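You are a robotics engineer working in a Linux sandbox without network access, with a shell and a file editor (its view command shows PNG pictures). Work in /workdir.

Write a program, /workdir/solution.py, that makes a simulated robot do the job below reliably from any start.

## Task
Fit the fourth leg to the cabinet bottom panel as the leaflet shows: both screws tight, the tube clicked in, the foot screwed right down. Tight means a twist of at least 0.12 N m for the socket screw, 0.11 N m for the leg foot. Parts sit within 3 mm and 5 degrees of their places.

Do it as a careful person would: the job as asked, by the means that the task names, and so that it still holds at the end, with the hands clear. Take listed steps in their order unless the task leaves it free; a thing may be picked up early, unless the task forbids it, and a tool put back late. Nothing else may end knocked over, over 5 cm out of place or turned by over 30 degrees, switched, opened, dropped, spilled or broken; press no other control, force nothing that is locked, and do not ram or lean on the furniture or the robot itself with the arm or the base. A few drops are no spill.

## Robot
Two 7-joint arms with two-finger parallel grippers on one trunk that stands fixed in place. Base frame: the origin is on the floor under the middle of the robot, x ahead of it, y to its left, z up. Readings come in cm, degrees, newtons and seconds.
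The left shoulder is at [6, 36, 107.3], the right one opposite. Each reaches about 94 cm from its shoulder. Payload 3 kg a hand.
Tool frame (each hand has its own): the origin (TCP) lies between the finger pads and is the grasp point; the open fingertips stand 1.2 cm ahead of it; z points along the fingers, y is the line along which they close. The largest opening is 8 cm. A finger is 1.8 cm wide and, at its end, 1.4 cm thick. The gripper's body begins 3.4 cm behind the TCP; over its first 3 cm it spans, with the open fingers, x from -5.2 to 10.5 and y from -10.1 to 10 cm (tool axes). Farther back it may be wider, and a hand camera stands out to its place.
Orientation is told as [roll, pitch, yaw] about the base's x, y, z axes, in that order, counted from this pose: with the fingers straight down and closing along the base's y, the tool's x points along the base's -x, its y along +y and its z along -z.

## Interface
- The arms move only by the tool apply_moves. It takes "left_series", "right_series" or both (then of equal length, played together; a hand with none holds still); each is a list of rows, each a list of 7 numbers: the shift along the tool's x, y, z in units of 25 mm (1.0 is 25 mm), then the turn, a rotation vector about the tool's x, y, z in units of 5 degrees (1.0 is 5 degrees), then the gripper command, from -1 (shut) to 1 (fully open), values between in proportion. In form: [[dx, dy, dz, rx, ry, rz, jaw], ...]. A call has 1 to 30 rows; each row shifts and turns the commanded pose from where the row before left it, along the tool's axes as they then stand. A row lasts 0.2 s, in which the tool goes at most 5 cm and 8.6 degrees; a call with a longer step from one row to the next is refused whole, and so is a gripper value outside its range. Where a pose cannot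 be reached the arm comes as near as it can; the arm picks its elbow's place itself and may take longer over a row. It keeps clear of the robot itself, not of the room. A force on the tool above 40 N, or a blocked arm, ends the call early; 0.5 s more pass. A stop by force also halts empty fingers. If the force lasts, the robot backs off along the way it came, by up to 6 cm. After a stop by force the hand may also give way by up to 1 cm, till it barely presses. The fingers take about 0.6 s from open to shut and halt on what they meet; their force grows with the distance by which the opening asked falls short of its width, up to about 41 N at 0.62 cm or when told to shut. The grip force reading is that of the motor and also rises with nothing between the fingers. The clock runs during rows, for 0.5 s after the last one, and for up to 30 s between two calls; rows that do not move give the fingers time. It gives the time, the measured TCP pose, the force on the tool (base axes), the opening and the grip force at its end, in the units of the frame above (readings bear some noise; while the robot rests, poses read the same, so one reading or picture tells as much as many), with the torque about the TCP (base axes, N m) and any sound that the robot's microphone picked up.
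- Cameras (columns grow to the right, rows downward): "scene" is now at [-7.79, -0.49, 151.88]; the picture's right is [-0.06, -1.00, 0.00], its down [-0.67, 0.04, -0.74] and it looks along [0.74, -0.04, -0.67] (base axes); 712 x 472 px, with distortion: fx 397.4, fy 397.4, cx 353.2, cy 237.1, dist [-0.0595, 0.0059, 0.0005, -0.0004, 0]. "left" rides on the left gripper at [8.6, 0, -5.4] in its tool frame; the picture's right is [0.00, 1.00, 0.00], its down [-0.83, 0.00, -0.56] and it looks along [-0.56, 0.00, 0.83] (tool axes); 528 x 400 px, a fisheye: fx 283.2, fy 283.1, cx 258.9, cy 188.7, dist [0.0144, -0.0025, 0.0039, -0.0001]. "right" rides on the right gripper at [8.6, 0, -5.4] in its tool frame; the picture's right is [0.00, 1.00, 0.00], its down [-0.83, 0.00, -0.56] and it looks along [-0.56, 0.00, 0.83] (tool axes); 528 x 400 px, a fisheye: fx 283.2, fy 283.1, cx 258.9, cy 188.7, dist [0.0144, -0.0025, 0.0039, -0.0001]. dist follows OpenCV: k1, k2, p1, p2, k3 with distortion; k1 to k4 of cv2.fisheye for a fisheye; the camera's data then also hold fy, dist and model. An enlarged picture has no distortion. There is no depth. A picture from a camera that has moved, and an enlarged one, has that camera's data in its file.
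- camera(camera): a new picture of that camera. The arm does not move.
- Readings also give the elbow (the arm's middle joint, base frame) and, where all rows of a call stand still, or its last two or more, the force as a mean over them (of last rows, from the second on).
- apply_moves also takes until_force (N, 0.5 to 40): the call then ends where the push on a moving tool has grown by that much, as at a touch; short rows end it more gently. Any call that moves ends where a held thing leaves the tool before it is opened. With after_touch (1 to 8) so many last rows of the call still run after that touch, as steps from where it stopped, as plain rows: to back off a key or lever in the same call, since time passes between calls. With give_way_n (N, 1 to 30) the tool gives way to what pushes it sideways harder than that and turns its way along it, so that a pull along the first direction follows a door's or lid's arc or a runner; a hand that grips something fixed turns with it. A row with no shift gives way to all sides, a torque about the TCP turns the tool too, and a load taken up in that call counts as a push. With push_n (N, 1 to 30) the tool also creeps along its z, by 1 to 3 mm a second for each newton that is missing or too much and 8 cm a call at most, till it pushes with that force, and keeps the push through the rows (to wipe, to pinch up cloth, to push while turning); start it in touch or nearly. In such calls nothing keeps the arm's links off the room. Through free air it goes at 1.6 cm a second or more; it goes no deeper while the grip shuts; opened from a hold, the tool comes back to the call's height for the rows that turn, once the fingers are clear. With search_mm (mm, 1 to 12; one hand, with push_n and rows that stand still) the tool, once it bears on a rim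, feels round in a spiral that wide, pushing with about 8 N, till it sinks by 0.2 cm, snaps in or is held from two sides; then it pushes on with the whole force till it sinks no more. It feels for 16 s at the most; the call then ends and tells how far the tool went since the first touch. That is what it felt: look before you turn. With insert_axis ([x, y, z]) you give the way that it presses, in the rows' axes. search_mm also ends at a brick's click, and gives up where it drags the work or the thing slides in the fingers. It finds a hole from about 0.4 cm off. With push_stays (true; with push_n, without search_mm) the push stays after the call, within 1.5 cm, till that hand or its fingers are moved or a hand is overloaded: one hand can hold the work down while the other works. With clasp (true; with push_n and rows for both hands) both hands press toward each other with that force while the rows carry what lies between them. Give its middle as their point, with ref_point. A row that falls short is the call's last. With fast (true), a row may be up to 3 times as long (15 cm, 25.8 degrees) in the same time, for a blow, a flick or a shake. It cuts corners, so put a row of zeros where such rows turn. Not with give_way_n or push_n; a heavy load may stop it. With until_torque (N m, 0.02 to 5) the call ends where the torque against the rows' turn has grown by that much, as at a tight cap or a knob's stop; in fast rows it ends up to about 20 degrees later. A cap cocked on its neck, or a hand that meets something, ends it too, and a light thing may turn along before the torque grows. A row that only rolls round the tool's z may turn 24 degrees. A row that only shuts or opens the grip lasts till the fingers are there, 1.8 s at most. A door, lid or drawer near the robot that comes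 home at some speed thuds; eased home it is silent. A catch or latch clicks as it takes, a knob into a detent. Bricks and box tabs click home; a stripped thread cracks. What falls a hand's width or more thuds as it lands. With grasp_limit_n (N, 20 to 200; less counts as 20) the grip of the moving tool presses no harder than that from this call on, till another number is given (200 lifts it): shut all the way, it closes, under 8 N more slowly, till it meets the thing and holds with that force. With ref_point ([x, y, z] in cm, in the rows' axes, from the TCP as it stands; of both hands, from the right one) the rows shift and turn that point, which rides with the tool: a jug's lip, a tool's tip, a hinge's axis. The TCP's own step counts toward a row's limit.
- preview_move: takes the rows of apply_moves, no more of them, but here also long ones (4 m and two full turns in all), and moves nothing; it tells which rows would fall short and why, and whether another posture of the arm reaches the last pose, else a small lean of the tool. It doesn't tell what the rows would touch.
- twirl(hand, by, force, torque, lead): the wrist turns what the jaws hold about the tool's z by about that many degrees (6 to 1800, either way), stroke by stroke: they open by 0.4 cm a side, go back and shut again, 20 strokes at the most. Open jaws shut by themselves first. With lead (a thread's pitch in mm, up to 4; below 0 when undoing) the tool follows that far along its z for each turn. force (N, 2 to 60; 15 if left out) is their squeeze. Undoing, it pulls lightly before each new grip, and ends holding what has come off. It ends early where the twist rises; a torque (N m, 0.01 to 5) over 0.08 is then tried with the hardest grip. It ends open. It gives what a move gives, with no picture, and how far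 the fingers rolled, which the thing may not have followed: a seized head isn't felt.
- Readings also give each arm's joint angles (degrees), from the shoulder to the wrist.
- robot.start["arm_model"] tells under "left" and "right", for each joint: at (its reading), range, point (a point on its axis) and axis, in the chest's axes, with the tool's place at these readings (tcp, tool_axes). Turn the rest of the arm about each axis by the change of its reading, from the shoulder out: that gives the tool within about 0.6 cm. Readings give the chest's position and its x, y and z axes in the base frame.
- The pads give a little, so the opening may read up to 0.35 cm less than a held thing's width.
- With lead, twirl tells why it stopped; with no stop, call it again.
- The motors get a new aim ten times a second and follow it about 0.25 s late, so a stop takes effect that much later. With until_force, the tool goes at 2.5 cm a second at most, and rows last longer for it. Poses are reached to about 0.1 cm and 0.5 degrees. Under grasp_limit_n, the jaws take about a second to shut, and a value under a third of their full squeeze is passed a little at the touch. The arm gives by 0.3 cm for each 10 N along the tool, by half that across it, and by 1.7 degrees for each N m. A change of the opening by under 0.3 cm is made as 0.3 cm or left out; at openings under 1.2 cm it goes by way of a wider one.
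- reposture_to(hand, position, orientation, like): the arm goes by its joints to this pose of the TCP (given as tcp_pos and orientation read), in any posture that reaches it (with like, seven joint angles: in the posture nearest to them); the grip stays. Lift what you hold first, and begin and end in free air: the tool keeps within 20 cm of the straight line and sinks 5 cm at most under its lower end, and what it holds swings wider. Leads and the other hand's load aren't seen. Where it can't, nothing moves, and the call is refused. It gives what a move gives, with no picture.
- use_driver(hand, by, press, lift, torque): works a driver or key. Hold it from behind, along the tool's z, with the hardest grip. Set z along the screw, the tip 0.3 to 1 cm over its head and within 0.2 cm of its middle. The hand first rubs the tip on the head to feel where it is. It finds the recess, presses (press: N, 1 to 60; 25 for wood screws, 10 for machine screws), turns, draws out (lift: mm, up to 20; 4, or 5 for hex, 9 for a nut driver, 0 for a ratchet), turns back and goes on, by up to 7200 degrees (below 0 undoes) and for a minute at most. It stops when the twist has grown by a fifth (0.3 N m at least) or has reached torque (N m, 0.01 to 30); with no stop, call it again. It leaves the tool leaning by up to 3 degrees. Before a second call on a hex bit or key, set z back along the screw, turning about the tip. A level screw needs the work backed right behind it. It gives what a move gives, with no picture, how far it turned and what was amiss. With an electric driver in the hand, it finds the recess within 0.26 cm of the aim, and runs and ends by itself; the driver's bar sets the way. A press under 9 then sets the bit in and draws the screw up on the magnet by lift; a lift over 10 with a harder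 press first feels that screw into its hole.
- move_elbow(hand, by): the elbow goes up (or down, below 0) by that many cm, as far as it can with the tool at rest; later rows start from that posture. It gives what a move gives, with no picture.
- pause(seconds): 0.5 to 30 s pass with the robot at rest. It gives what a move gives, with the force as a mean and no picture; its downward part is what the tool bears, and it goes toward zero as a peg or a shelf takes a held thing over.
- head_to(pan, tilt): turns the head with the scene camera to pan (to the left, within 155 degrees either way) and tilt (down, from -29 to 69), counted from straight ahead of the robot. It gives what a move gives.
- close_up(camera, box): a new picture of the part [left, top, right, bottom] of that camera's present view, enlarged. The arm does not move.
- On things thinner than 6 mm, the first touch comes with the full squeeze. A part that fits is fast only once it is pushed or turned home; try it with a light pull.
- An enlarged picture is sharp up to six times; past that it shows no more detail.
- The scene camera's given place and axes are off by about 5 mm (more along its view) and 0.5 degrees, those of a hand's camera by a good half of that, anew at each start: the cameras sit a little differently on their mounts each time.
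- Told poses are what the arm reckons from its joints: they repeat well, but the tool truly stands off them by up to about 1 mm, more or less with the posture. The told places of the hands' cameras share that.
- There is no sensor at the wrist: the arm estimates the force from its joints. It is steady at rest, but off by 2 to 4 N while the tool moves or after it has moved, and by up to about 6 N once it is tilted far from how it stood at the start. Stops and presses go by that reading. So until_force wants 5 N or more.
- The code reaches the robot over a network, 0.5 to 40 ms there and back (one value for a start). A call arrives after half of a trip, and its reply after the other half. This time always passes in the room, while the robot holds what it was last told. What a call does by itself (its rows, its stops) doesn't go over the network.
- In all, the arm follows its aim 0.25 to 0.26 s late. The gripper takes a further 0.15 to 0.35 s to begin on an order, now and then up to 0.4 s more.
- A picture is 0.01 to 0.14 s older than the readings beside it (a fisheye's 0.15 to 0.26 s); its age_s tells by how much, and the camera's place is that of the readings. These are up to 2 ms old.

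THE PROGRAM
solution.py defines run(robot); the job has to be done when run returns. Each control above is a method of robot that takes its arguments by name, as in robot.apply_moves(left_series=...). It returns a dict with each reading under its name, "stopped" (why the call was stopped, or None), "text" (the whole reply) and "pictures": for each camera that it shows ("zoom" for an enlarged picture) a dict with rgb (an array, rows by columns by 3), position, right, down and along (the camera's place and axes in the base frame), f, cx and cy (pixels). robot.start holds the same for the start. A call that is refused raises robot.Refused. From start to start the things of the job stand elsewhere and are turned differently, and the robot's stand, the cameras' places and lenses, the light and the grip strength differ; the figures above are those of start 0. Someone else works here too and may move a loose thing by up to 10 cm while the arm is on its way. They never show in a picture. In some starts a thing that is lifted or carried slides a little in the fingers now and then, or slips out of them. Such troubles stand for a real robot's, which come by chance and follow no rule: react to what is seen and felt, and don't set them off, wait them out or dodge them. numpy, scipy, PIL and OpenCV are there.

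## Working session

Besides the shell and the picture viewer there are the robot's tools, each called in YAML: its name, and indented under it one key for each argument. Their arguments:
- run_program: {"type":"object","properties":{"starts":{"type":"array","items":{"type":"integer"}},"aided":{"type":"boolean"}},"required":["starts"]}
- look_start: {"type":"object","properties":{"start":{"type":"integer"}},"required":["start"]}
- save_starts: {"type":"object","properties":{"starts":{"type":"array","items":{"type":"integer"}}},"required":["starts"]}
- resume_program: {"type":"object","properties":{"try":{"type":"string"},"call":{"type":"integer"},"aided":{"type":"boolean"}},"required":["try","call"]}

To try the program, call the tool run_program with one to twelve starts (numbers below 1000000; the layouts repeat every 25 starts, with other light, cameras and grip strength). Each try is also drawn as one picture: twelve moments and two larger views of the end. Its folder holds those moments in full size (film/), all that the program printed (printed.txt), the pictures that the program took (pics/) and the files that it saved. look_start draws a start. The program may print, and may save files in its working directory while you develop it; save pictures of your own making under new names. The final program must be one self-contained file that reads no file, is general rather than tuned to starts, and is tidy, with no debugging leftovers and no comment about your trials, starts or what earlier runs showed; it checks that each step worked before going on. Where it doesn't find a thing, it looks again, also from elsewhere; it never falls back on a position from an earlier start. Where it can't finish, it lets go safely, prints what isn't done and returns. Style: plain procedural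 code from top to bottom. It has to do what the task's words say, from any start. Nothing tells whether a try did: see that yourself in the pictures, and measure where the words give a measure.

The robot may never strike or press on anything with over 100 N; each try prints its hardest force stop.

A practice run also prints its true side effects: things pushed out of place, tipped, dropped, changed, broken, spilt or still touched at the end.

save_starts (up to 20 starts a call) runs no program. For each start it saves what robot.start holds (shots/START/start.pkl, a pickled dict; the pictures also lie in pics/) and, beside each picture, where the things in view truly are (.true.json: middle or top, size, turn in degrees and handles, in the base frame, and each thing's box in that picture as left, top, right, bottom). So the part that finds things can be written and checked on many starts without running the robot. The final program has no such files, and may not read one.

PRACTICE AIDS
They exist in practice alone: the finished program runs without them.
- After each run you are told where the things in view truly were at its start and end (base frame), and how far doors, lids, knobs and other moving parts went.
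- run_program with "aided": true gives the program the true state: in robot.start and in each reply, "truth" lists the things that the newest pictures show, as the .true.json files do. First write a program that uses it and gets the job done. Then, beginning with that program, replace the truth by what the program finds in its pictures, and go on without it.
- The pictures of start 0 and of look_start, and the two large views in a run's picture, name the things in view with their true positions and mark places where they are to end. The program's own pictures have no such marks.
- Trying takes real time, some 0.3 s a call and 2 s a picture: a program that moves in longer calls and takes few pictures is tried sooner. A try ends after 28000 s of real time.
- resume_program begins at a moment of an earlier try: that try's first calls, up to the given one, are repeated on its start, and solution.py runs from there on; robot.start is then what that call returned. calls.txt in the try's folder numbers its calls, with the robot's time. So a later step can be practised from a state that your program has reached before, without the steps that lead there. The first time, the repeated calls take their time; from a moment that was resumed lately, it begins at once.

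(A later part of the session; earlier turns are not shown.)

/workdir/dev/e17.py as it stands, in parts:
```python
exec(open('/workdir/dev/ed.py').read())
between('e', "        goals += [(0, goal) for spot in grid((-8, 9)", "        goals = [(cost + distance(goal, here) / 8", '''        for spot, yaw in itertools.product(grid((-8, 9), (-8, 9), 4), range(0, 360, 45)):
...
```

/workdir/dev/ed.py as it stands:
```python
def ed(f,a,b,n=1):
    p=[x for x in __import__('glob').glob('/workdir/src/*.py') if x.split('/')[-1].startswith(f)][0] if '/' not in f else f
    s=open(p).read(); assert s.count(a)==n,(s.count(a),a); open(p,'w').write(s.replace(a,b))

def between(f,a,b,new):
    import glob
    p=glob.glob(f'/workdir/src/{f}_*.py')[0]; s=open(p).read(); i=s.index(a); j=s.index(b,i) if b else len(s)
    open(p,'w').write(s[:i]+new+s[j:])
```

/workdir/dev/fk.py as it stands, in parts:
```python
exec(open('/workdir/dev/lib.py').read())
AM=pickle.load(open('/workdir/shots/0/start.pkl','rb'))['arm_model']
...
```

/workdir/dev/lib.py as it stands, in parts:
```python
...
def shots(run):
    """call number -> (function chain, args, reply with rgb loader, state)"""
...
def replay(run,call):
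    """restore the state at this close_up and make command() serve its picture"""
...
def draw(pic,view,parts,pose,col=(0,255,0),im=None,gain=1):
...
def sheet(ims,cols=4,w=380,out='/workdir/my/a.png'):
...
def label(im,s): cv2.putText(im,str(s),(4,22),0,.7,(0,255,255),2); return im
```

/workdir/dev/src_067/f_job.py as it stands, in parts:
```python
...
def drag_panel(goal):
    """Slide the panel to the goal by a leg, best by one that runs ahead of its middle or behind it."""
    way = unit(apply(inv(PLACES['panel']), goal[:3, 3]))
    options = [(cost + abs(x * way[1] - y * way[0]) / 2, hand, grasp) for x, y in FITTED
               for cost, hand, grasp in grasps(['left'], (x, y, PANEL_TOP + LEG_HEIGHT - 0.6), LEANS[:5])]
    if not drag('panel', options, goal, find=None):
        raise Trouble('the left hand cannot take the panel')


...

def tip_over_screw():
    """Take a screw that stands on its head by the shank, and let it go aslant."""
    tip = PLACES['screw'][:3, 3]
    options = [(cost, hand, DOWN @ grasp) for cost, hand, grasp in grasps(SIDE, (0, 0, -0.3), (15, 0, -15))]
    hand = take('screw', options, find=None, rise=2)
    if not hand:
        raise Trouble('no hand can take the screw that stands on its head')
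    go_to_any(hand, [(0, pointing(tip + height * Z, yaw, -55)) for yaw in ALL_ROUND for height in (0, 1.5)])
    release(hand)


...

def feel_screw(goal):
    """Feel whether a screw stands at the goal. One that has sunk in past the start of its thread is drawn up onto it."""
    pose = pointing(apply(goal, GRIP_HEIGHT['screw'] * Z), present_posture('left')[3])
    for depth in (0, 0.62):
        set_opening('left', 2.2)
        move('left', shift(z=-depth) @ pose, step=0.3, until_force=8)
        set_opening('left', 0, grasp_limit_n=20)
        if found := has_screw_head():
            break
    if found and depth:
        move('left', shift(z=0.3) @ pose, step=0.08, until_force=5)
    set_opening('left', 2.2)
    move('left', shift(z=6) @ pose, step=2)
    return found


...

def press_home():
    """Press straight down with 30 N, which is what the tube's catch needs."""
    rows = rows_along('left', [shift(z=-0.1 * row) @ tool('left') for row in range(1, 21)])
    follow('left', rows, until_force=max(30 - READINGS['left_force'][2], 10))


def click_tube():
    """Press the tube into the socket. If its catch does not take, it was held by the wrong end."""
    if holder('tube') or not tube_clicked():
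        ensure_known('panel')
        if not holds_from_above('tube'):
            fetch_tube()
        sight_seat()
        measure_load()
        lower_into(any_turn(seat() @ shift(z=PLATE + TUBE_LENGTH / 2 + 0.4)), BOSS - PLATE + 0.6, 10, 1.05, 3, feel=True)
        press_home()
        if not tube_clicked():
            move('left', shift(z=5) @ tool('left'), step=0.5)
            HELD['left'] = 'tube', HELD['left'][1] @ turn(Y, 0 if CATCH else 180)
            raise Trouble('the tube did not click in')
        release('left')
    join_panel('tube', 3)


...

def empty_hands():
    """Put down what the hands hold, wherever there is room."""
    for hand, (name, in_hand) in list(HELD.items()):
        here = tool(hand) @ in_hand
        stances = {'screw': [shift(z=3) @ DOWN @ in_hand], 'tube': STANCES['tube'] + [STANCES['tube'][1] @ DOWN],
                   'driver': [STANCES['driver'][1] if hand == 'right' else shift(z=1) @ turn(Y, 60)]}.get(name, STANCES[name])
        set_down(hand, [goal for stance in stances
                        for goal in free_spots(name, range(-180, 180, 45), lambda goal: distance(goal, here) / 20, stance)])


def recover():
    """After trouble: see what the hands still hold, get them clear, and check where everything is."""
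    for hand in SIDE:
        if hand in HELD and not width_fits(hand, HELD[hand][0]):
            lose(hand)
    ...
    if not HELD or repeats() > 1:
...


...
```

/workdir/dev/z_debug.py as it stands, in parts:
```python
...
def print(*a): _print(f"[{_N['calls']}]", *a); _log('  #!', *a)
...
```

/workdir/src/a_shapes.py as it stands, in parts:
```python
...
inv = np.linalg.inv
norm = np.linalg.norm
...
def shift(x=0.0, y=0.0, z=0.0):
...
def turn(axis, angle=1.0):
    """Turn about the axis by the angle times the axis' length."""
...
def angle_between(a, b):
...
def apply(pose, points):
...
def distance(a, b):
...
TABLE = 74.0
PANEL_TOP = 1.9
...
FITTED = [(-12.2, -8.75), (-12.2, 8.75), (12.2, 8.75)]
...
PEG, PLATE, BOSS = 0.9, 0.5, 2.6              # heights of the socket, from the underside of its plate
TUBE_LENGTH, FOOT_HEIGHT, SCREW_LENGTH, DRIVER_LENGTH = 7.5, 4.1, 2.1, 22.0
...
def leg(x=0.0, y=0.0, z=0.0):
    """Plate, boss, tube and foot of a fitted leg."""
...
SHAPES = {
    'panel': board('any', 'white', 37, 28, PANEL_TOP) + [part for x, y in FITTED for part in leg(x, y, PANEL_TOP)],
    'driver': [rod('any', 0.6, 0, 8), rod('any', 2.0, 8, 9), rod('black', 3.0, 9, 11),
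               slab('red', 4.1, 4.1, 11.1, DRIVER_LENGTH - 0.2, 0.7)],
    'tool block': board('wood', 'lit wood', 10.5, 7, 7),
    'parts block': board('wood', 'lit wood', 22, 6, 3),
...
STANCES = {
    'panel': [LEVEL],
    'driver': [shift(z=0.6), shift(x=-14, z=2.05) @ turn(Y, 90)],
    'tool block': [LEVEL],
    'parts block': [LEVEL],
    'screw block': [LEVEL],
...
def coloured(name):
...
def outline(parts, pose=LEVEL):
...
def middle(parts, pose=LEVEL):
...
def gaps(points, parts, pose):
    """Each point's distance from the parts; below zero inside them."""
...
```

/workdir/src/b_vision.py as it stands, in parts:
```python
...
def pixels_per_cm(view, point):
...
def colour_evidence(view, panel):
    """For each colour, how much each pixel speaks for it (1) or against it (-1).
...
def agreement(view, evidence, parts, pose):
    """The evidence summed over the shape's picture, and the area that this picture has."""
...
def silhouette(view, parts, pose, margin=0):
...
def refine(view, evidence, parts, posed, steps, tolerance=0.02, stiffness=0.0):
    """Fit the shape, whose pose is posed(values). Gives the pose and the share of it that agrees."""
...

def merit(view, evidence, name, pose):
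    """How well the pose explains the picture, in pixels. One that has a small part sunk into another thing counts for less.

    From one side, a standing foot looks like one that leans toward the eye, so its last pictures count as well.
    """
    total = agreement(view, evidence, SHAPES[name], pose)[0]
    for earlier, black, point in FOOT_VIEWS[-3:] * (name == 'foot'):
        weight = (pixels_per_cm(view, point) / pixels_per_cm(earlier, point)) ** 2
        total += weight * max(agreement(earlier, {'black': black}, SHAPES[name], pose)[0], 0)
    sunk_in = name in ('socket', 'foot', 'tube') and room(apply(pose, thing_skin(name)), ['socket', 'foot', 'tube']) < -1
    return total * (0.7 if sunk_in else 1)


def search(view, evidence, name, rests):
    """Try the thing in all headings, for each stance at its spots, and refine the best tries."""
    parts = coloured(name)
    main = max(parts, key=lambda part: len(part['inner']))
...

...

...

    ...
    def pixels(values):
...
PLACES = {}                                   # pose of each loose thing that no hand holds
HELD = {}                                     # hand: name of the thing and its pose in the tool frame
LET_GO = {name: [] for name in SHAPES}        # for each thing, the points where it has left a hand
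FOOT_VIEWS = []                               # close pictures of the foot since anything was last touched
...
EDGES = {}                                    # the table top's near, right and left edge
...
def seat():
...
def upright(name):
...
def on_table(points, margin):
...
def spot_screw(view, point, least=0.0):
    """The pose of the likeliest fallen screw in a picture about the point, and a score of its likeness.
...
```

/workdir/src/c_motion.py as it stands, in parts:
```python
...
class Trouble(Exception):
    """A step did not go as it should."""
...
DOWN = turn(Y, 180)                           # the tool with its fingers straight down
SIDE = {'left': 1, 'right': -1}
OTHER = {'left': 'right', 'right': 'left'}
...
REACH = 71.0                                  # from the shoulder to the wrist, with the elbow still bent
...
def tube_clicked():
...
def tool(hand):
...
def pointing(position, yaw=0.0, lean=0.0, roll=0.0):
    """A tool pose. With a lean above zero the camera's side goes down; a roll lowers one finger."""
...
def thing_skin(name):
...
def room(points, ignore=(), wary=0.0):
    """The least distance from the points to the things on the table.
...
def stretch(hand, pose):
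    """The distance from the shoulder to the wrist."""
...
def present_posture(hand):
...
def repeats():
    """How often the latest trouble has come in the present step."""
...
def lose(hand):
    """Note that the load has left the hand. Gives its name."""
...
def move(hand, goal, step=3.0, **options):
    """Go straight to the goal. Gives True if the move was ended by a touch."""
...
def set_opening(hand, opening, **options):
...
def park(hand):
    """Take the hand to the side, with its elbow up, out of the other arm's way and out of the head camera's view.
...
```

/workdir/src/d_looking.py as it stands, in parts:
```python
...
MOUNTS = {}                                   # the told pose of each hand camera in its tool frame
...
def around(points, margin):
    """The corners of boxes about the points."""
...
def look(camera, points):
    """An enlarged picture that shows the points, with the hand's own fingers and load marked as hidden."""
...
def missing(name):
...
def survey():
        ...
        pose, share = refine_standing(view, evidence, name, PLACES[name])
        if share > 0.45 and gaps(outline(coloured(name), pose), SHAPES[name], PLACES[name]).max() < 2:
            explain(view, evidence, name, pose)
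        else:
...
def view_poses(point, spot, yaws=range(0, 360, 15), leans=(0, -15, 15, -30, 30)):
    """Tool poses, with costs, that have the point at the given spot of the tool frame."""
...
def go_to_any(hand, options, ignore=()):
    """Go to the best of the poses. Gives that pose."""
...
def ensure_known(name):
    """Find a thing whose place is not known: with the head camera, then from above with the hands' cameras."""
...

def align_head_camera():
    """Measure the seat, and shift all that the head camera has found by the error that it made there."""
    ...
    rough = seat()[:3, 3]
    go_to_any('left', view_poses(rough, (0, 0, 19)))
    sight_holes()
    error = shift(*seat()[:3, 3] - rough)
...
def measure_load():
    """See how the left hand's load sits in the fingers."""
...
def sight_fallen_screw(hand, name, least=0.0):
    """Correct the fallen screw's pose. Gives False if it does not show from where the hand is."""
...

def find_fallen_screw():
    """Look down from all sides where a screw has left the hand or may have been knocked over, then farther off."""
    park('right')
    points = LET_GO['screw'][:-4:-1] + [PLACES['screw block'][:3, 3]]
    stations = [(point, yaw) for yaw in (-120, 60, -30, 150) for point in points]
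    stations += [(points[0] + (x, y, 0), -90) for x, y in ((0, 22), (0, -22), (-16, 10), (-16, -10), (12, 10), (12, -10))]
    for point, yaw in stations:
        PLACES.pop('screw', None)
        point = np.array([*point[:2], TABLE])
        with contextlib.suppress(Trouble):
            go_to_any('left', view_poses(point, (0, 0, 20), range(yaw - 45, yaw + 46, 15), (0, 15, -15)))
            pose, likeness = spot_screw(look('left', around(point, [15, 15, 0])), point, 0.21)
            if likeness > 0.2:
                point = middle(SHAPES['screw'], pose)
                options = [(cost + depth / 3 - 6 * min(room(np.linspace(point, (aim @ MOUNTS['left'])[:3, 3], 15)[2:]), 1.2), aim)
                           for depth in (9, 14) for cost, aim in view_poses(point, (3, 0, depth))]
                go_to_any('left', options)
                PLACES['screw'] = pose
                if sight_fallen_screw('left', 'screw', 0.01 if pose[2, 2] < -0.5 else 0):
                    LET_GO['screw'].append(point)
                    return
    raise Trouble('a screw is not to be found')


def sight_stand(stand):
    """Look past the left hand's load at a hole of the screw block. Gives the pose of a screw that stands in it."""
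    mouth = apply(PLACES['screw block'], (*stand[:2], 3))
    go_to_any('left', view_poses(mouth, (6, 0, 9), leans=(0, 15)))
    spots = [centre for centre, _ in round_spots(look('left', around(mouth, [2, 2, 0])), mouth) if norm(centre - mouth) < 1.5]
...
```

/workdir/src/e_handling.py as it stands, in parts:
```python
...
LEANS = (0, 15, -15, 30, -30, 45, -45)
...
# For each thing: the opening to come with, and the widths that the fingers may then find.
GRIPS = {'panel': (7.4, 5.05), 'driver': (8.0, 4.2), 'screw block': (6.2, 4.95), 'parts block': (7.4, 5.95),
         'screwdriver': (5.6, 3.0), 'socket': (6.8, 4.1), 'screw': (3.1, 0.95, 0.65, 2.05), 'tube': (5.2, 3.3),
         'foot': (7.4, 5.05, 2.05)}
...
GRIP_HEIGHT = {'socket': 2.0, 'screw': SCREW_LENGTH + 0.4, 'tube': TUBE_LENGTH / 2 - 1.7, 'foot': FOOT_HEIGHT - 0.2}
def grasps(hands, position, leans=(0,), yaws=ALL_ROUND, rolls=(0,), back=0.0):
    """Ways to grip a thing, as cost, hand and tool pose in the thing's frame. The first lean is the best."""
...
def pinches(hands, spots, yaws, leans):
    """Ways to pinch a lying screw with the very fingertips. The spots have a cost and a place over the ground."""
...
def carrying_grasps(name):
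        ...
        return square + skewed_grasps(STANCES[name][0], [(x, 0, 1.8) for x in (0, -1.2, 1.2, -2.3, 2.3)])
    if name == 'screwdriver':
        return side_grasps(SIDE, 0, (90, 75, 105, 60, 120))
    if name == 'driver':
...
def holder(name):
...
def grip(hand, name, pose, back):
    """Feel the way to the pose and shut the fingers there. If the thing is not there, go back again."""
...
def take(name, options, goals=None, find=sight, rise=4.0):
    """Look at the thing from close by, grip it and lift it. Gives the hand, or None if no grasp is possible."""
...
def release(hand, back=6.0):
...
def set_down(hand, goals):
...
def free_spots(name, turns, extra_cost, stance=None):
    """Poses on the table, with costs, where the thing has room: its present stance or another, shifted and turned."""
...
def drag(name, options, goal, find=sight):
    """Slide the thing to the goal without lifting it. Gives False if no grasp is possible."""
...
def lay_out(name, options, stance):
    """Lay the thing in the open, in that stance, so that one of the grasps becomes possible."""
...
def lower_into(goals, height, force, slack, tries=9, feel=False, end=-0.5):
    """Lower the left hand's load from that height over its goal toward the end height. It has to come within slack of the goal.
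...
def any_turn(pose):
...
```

```bash
cd /workdir; cat > /tmp/t6.py <<'E'
exec(open('/workdir/dev/lib.py').read())
S=shots('068/225'); ims=[]
for call in [c for c in S if c in (272,276,296,312,316)]:
    cam,pic,truth=replay('068/225',call)
    point=np.array([69,-23.5,74.])
    view=look(cam,around(point,3))
    for least in (0,0.01):
        pose,l=spot_screw(view,point,least); print(call,least,round(l,2),None if pose is None else (pose[:3,3],pose[2,2]))
    ims.append(label(draw(pic,view,SHAPES['screw'],shift(69,-23.3,74)@STANCES['screw'][1],gain=1.3),call))
sheet(ims,3,520)
E
python3 /tmp/t6.py
```

```text
272 0 0.79 (array([ 68.71, -24.98,  74.24]), np.float64(0.17364817766693041))
272 0.01 0.79 (array([ 68.71, -24.98,  74.24]), np.float64(0.17364817766693041))
276 0 0 None
276 0.01 0.91 (array([ 68.93, -23.28,  76.1 ]), np.float64(-1.0))
296 0 0.18 (array([ 85.49, -25.51,  74.24]), np.float64(0.17364817766693041))
296 0.01 0.18 (array([ 85.49, -25.51,  74.24]), np.float64(0.17364817766693041))
312 0 0.1 (array([ 60.6 , -24.49,  74.24]), np.float64(0.17364817766693041))
312 0.01 0.1 (array([ 60.6 , -24.49,  74.24]), np.float64(0.17364817766693041))
316 0 0 None
316 0.01 0.9 (array([ 68.92, -23.3 ,  76.1 ]), np.float64(-1.0))
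```

View /workdir/my/a.png

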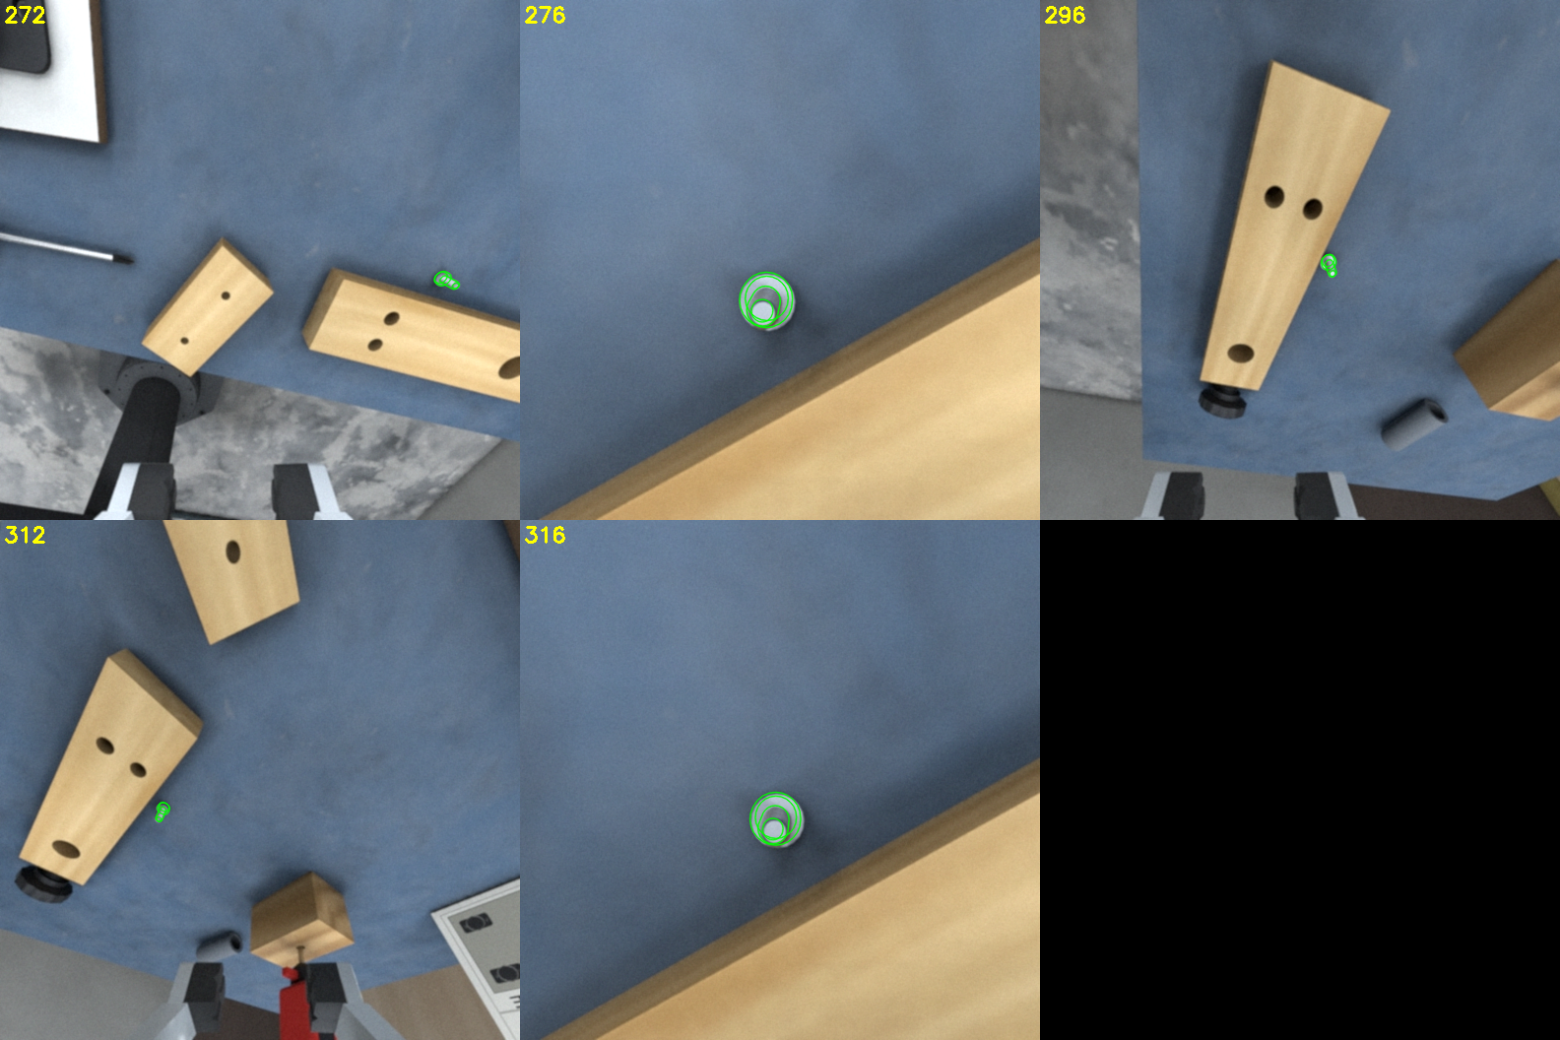

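```bash
cd /workdir; cat > /tmp/e3.py <<'E'
exec(open('/workdir/dev/ed.py').read())
# --- screwdriver at the table's edge
between('b','def merit(','def search(','''def merit(view, evidence, name, pose):
    """How well the pose explains the picture, in pixels. One in which the thing could hardly be counts for less.

    From one side, a standing foot looks like one that leans toward the eye, so its last pictures count as well.
    """
    total = agreement(view, evidence, SHAPES[name], pose)[0]
    for earlier, black, point in FOOT_VIEWS[-3:] * (name == 'foot'):
        weight = (pixels_per_cm(view, point) / pixels_per_cm(earlier, point)) ** 2
        total += weight * max(agreement(earlier, {'black': black}, SHAPES[name], pose)[0], 0)
    points = apply(pose, thing_skin(name))
    sunk_in = name in ('socket', 'foot', 'tube') and room(points, ['socket', 'foot', 'tube']) < -1
    overhanging = name == 'screwdriver' and not on_table(points, -5).all()
    return total * (0.7 if sunk_in or overhanging else 1)


''')
ed('d','''        if share > 0.45 and gaps(outline(coloured(name), pose), SHAPES[name], PLACES[name]).max() < 2:
''','''        # The head camera is less exact toward the sides of its picture.
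        tolerance = max(2, abs(pose[1, 3]) / 20)
        if share > 0.45 and gaps(outline(coloured(name), pose), SHAPES[name], PLACES[name]).max() < tolerance:
''')
# --- panel
ed('d','''    go_to_any('left', view_poses(rough, (0, 0, 19)))
''','''    go_to_any('left', [(cost + angle_between((pose @ MOUNTS['left'])[:3, 2], -Z) / 6, pose)
                       for cost, pose in view_poses(rough, (0, 0, 19))])
''')
ed('d','''def align_head_camera():''','''def sight_leg(hand, name):
    """Measure the fitted leg that the hand is over, and shift the panel's known pose to suit."""
    panel = PLACES.pop(name)
    parts = min((leg(x, y, PANEL_TOP) for x, y in FITTED), key=lambda parts: norm(middle(parts, panel) - tool(hand)[:3, 3]))
    view = look(hand, around(outline(parts, panel), [3, 3, 0]))
    evidence = colour_evidence(view, silhouette(view, SHAPES[name][1:2], panel) & ~silhouette(view, parts, panel, 20))
    pose, share = refine(view, evidence, parts[-1:], lambda values: shift(*values) @ panel, (0.6, 0.6))
    if share < 0.6 or distance(pose, panel) > 3:
        raise Trouble(missing(name))
    PLACES[name] = pose


def align_head_camera():''')
ed('f',"if not drag('panel', options, goal, find=None):","if not drag('panel', options, goal, find=sight_leg):")
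ed('e',"GRIPS = {'panel': (7.4, 5.05),","GRIPS = {'panel': (8.0, 5.05),")
# --- fallen screws
between('d','def find_fallen_screw():','def sight_stand(','''def find_fallen_screw():
    """Look down from all sides where a screw or its block has left a hand, then farther off."""
    points = []
    for point in LET_GO['screw'][:-4:-1] + [PLACES['screw block'][:3, 3]] + LET_GO['screw block']:
        if all(norm((point - other)[:2]) > 6 for other in points):
            points.append(np.array([*point[:2], TABLE]))
    stations = [(point, yaw + 25 * repeats()) for yaw in (-120, 60, -30, 150) for point in points]
    stations += [(point + (x, y, 0), -90) for point in points
                 for x, y in ((0, 22), (0, -22), (-16, 10), (-16, -10), (12, 10), (12, -10))]
    for point, yaw in stations:
        PLACES.pop('screw', None)
        with contextlib.suppress(Trouble):
            hand = free_camera(point)
            go_to_any(hand, view_poses(point, (0, 0, 20), range(yaw - 45, yaw + 46, 15), (0, 15, -15)))
            pose, likeness = spot_screw(look(hand, around(point, [15, 15, 0])), point, 0.21)
            if likeness > 0.2:
                point = middle(SHAPES['screw'], pose)
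                hand = free_camera(point)
                go_to_any(hand, [(cost + depth / 3 - 6 * min(room(np.linspace(point, (aim @ MOUNTS[hand])[:3, 3], 15)[2:]), 1.2), aim)
                                 for depth in (9, 14) for cost, aim in view_poses(point, (3, 0, depth))])
                PLACES['screw'] = pose
                if pose[2, 2] > -0.5 and sight_fallen_screw(hand, 'screw') or sight_fallen_screw(hand, 'screw', 0.01):
                    LET_GO['screw'].append(point)
                    return
    raise Trouble('a screw is not to be found')


''')
ed('d','''def find_fallen_screw():''','''def free_camera(point):
    """The hand to look at the point with, best the left one, whose camera is measured. The other hand makes way."""
    hand = 'left' if point[1] > 0 or stretch('left', pointing(point)) < REACH + 8 else 'right'
    park(OTHER[hand])
    return hand


def find_fallen_screw():''')
between('f','def tip_over_screw():','def feel_screw(','''def drop_screw():
    """Let the held screw go aslant, low over the open table, so that it comes to lie on its side."""
    def extra_cost(goal):
        near = room(around(goal[:3, 3], [3, 3, 0]), ['screw'])
        return max(stretch('left', pointing(goal[:3, 3])) - REACH, 0) + 2 * (3 - near) + max(EDGES['near'] + 10 - goal[0, 3], 0)

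    hand = holder('screw')
    set_down(hand, free_spots('screw', range(-180, 180, 45), extra_cost, pointing(2.6 * Z, 0, -55) @ HELD[hand][1]))


def stand_fallen_screw(stand):
    """Pinch a fallen screw aslant and stand it in its block again. If it lies badly, it is first laid in the open."""
    aslant = pinches(['left'], [(0, 0.58, 0)], [0], (-43, -38))
    by_the_shank = [(cost, hand, DOWN @ grasp) for cost, hand, grasp in grasps(SIDE, (0, 0, -0.3), (15, 0, -15))]
    ensure_known('screw block')
    for _ in range(4):
        if not holder('screw'):
            find_fallen_screw()
            if PLACES['screw'][2, 2] < -0.5:
                if not take('screw', by_the_shank, find=None, rise=2):
                    raise Trouble('no hand can take the screw that stands on its head')
            elif take('screw', aslant, find=sight_fallen_screw):
                break
        if holder('screw') and HELD[holder('screw')][1][2, 2] > 0.9:
            drop_screw()
        else:
            lay_out('screw', aslant, shift(z=0.5) @ STANCES['screw'][0])
    else:
        raise Trouble('the left hand cannot take the fallen screw')
    measure_load()
    lower_into(any_turn(sight_stand(stand)), 1.1, 5, 0.4)
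    release('left')


''')
between('f','def empty_hands():','def recover(','''def empty_hands():
    """Put down what the hands hold, wherever there is room."""
    if holder('screw'):
        drop_screw()
    for hand, (name, in_hand) in list(HELD.items()):
        here = tool(hand) @ in_hand
        stances = {'tube': STANCES['tube'] + [STANCES['tube'][1] @ DOWN],
                   'driver': [STANCES['driver'][1] if hand == 'right' else shift(z=1) @ turn(Y, 60)]}.get(name, STANCES[name])
        set_down(hand, [goal for stance in stances
                        for goal in free_spots(name, range(-180, 180, 45), lambda goal: distance(goal, here) / 20, stance)])


''')
# --- tube
ed('e','''    if name == 'screwdriver':
        return side_grasps''','''    if name == 'tube' and not upright(name):
        return [(cost, hand, DOWN @ grasp) for cost, hand, grasp in grasps(SIDE, (0, 0, GRIP_HEIGHT[name]), LEANS)]
    if name == 'screwdriver':
        return side_grasps''')
ed('f','''def click_tube():
    """Press the tube into the socket. If its catch does not take, it was held by the wrong end."""''','''def grip_tube_straight():
    """Let the tube settle in the socket, and grip it anew with the tool upright on its axis."""
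    tube = seat() @ shift(z=PLATE + TUBE_LENGTH / 2)
    pose = pointing(apply(tube, GRIP_HEIGHT['tube'] * Z), present_posture('left')[3])
    lose('left')
    set_opening('left', GRIPS['tube'][0])
    grip('left', 'tube', pose, 0)
    HELD['left'] = 'tube', inv(pose) @ tube


def click_tube():
    """Press the tube into the socket. If its catch does not take even with a new grip, it was held by the wrong end."""''')
ed('f','''        press_home()
        if not tube_clicked():
            move('left', shift(z=5)''','''        press_home()
        if not tube_clicked():
            grip_tube_straight()
            press_home()
        if not tube_clicked():
            move('left', shift(z=5)''')
E
python3 /tmp/e3.py; cat dev/mkstate.py; ls runs/068_start225/state* runs/068_start229/state*; awk 'length>135' src/*.py
```

```text
"""mkstate.py run call stepindex -> state file at the last close_up at or before call"""
import sys,pickle,glob
run=glob.glob('/workdir/runs/'+sys.argv[1].replace('/','_start'))[0]
n,s=[(x[0],x[4]) for x in pickle.load(open(run+'/replies.pkl','rb')) if x[4] and x[0]<=int(sys.argv[2])][-1]
f=f'{run}/state_{n}_{sys.argv[3]}.pkl'; open(f,'wb').write(s); print(f)
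runs/068_start225/state_11_1.pkl
runs/068_start225/state_24_2.pkl
runs/068_start225/state_2_0.pkl
runs/068_start225/state_40_3.pkl
runs/068_start225/state_610_5.pkl
runs/068_start225/state_627_11.pkl
runs/068_start225/state_627_12.pkl
runs/068_start225/state_627_7.pkl
runs/068_start225/state_641_13.pkl
runs/068_start225/state_68_4.pkl
runs/068_start229/state_11_1.pkl
runs/068_start229/state_11_2.pkl
runs/068_start229/state_132_5.pkl
runs/068_start229/state_149_6.pkl
runs/068_start229/state_217_7.pkl
runs/068_start229/state_251_8.pkl
runs/068_start229/state_27_3.pkl
runs/068_start229/state_2_0.pkl
runs/068_start229/state_442_11.pkl
runs/068_start229/state_442_12.pkl
runs/068_start229/state_442_13.pkl
runs/068_start229/state_54_4.pkl
```

```bash
cd /workdir; wc -l src/*; ls runs | tail -15; cat dev/build.py; cat dev/z_debug.py
```

```text
   215 src/a_shapes.py
   483 src/b_vision.py
   340 src/c_motion.py
   433 src/d_looking.py
   529 src/e_handling.py
   585 src/f_job.py
  2585 total
067_start220
067_start221
067_start222
068_start223
068_start224
068_start225
068_start226
068_start227
068_start228
068_start229
068_start230
068_start231
068_start232
068_start233
068_start234
"""build.py [last step count] [state pickle]  -> solution.py with harness;  build.py final -> clean"""
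import sys,glob,base64,re,os
src=''.join(open(f).read() for f in sorted(glob.glob('/workdir/src/[a-f]_*.py')))
a=sys.argv[1:]
if a!=['final']:
    res=None
    if len(a)>1: c,i=map(int,re.findall(r'\d+',os.path.basename(a[1]))); res=(c,i,base64.b64encode(open(a[1],'rb').read()).decode())
    src+=open('/workdir/dev/z_debug.py').read()+f"_LAST = {a[0] if a else 99}\n_RESUME = {res!r}\n"
compile(src,'s','exec'); open('/workdir/solution.py','w').write(src)


# ======== development harness
import pickle, traceback, base64, time
np.set_printoptions(precision=2, suppress=True, linewidth=220)
_N = {'calls': 0, 'truth': [], 'replies': []}
_KEYS = 'PLACES HELD HOMES DONE EDGES FAULTS MOUNTS LENSES OPENING DRAWN FOOT CATCH LET_GO'.split()
_NAMES = {'panel': 'cabinet bottom panel', 'driver': 'electric cross screwdriver', 'tool block': 'tool block', 'parts block': 'leg parts block',
          'screw block': 'screw block', 'screwdriver': 'cross screwdriver', 'socket': 'leg socket', 'foot': 'leg foot', 'tube': 'leg tube', 'screw': 'socket screw'}
def _log(*a):
    with open('log.txt', 'a') as f: f.write(' '.join(map(str, a)) + '\n')
def _state():
    s = {k: globals()[k] for k in _KEYS}
    s['LENSES'] = {c: {k: (v.shape if k == 'rgb' else v) for k, v in l.items()} for c, l in LENSES.items()}
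    s['panel'] = SHAPES['panel'][14:]; s['READINGS'] = {k: v for k, v in READINGS.items() if k.startswith(('left_', 'right_', 'time'))}
    return pickle.dumps(s)
def _restore(b):
    s = pickle.loads(b)
    for k in _KEYS:
        o = globals()[k]; o.clear(); o.extend(s.get(k, [])) if isinstance(o, list) else o.update(s.get(k, {}))
    for n in SHAPES: LET_GO.setdefault(n, [])
    if 'FOOT' not in s: FOOT.update(turn=sum(s.get('FOOT_TURNS', [])), doubt=0.0); CATCH.extend(['snap'] * ('tube' in DONE) + _CATCH)
    if isinstance(s.get('FALLEN'), list): LET_GO['screw'] = s['FALLEN']
    for l in LENSES.values(): l['rgb'] = np.zeros(l['rgb'], np.uint8)
    SHAPES['panel'] = (SHAPES['panel'][:14] + leg(*SEAT[:3, 3]))[:s['panel']] if isinstance(s['panel'], int) else SHAPES['panel'][:14] + s['panel']; READINGS.update(s['READINGS'])
def _err(name, pose):
    ts = [t for t in _N['truth'] if t['name'] == _NAMES.get(name)]
    if not ts: return ''
    c = apply(pose, [0, 0, .85]) if name == 'socket' else middle(SHAPES[name], pose)
    t = min(ts, key=lambda t: norm(c - t['centre']))
    return f"{name} err {c - t['centre']} tilt {angle_between(pose[:3, 2], Z):.1f}/{t.get('tilt')} yaw {wrap(heading(pose[:3, 0]) - t.get('yaw', 0), 180):.1f}"
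_command = command
_CATCH = []; _SKIP = []; _DROPS = {}; _RNG = []; _PLAN = {}; _DROP_P = [1.0]; _DROP_ROWS = [22]
def _inject(k):
    h = 'left' if 'left_series' in k else 'right'
    rows = k[h + '_series']
    if not _RNG: _RNG.append(np.random.default_rng(int(abs(LENSES['scene']['f']) * 1000) + _N['calls']))
    for x in SIDE:
        if x not in HELD: _PLAN.pop(x, None)
    if h not in HELD or len(k) > 1 or not _DROPS.get(HELD[h][0]) or OTHER[h] in HELD: return None
    if h not in _PLAN: _PLAN[h] = _RNG[0].integers(1, _DROP_ROWS[0] if h == 'left' and HELD[h][0] in GRIP_HEIGHT else 16) if _RNG[0].random() < _DROP_P[0] else 1e9
    if len(rows) < 3 or _PLAN[h] >= len(rows): _PLAN[h] -= len(rows); return None
    n = int(max(_PLAN.pop(h), 0)); _DROPS[HELD[h][0]] -= 1
    jaw = min(width(h) + 0.6, 8) / 4 - 1
    still = [0, 0, 0, 0, 0, 0]
    rows = rows[:max(n - 1, 0)] + [r[:6] + [jaw] for r in (rows + [still] * 3)[max(n - 1, 0):n + 3]] + [still + [jaw], still + [-1]]
    return {h + '_series': rows[-30:]}
def command(name, **k):
    k2 = _inject(k) if name == 'apply_moves' else None
    r = _command(name, **(k2 or k)); _N['calls'] += 1
    if k2: r['stopped'] = 'INJECTED: the held thing left the tool'
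    if 'truth' in r and r.get('pictures'): _N['truth'] = r['truth']
    _N['replies'].append((_N['calls'], name, k, {a: ({c: {x: y for x, y in p.items() if x != 'rgb'} for c, p in b.items()} if a == 'pictures' else b) for a, b in r.items() if a != 'text'}, _state() if name == 'close_up' else None))
    fr = '>'.join(f.name for f in traceback.extract_stack()[:-1] if f.name in globals() and f.name not in ('run', 'attempt', 'follow', '_run') and f.name[0] != '_')
    h = k.get('hand') or ('left' if 'left_series' in k else 'right' if 'right_series' in k else None)
    if name != 'pause' and (name != 'preview_move' or len(r) > 4 and any('short' in x for x in r)):
        s = f"{_N['calls']} t{READINGS['time_s']:.0f} {fr} {name if name != 'apply_moves' else ''}"
        if h and name != 'preview_move': s += f" {h[0].upper()} {np.array(READINGS[h + '_tcp_pos'])} {np.round(READINGS[h + '_orientation']).astype(int)} F{np.round(READINGS[h + '_force']).astype(int)} w{width(h)} j{np.round(READINGS[h + '_joint angles'])[[2, 4, 5, 6]].astype(int)}"
        s += ''.join(f" |{x}: {str(r[x])[:110]}" for x in r if (x in ('heard', 'turned', 'fingers rolled') or 'reach' in x or 'short' in x or 'went' in x or x == 'stopped') and r[x])
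        _log(s)
    return r
def _watch(fn, after):
    f = globals()[fn]
    def _w(*a, **k):
        r = f(*a, **k); after(r, *a, **k); return r
    globals()[fn] = _w
_watch('notice', lambda r, *a: [_log('  # seen', _err(n, PLACES[n])) for n in r[0]])
_watch('sight_screw', lambda r, *a: _log('  # screw', _err('screw', PLACES['screw'])))
_watch('spot_screw', lambda r, *a: _log('  # spot', r[1] and '%.2f %s %.0f %s' % (r[1], r[0][:3, 3], heading(r[0][:3, 2]), _err('screw', r[0])), [(t['centre'], t['tilt']) for t in _N['truth'] if t['name'] == 'socket screw']))
_watch('survey', lambda r: [_log('  # after', _err(n, PLACES[n]) if n in PLACES else n + ' unknown', [(t['centre'], t.get('tilt')) for t in _N['truth'] if t['name'] == _NAMES[n]]) for n in loose(THINGS) if LET_GO[n] and TROUBLES and n in TROUBLES[-1].split()])
_watch('feel_screw', lambda r, *a: _log('  # felt', r))
_watch('find_tip', lambda r, *a: _log('  # tip contrast %.3f' % r[1], [r[0] - t['pivot'] for t in _N['truth'] if t['name'].endswith('screwdriver shaft')]))
_watch('fit_tube_end', lambda r, *a: _log('  # tube end %.3f' % r))
_watch('twist_foot', lambda r, p, a: _log('  # twist %.1f %.3f %.1f' % (a, r, FOOT['turn'])))
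_watch('feel_foot', lambda r: _log('  # shown %.0f count %.0f' % (r, FOOT['turn'])))
_watch('feel_length', lambda r: _log('  # length', HELD['left'][1][:3, 3]))
_watch('fit_outline', lambda r, *a: _log('  # outline share %.2f' % r[1]))
_watch('sight_holes', lambda r: _log('  # seat', seat()[:3, 3], '%.2f' % heading(seat()[:3, 0])))
_watch('sight_seat', lambda r, *a: _log('  # seat', seat()[:3, 3], '%.2f' % heading(seat()[:3, 0]), _err('socket', seat()) if 'socket' in DONE else ''))
_watch('measure_load', lambda r: _log('  # load', HELD['left'][1][:3, 3], HELD['left'][1][:3, 2], _err(HELD['left'][0], tool('left') @ HELD['left'][1])))
_watch('calibrate_hand_camera', lambda r: _log('  # fault', FAULTS['left'][:3, 3], turn_vector(FAULTS['left']), seat()[:3, 3]))
STEPS[2] = STEPS[2][0], calibrate_hand_camera, True
_print = print
def print(*a): _print(f"[{_N['calls']}]", *a); _log('  #!', *a)
_attempt = attempt
def attempt(step):
    names = [n for n, s, _ in STEPS if s is step]
    if names:
        _log('#STEP', names[0], 'call', _N['calls']); open(f"state_{_N['calls']}_{_ALL.index(names[0])}.pkl", 'wb').write(_state())
    return _attempt(step)
_ALL = [n for n, *_ in STEPS]
_run = run
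def run(robot):
    global start
    if _RESUME:
        _N['calls'] = _RESUME[0]
        def start(robot): _restore(base64.b64decode(_RESUME[2])); READINGS['robot'] = robot
    STEPS[:] = [s for i, s in enumerate(STEPS) if (_RESUME[1] if _RESUME else 0) <= i < _LAST and i not in _SKIP]
    try: _run(robot)
    except Exception: print(traceback.format_exc()[-900:])
    pickle.dump(_N['replies'], open('replies.pkl', 'wb'))
```

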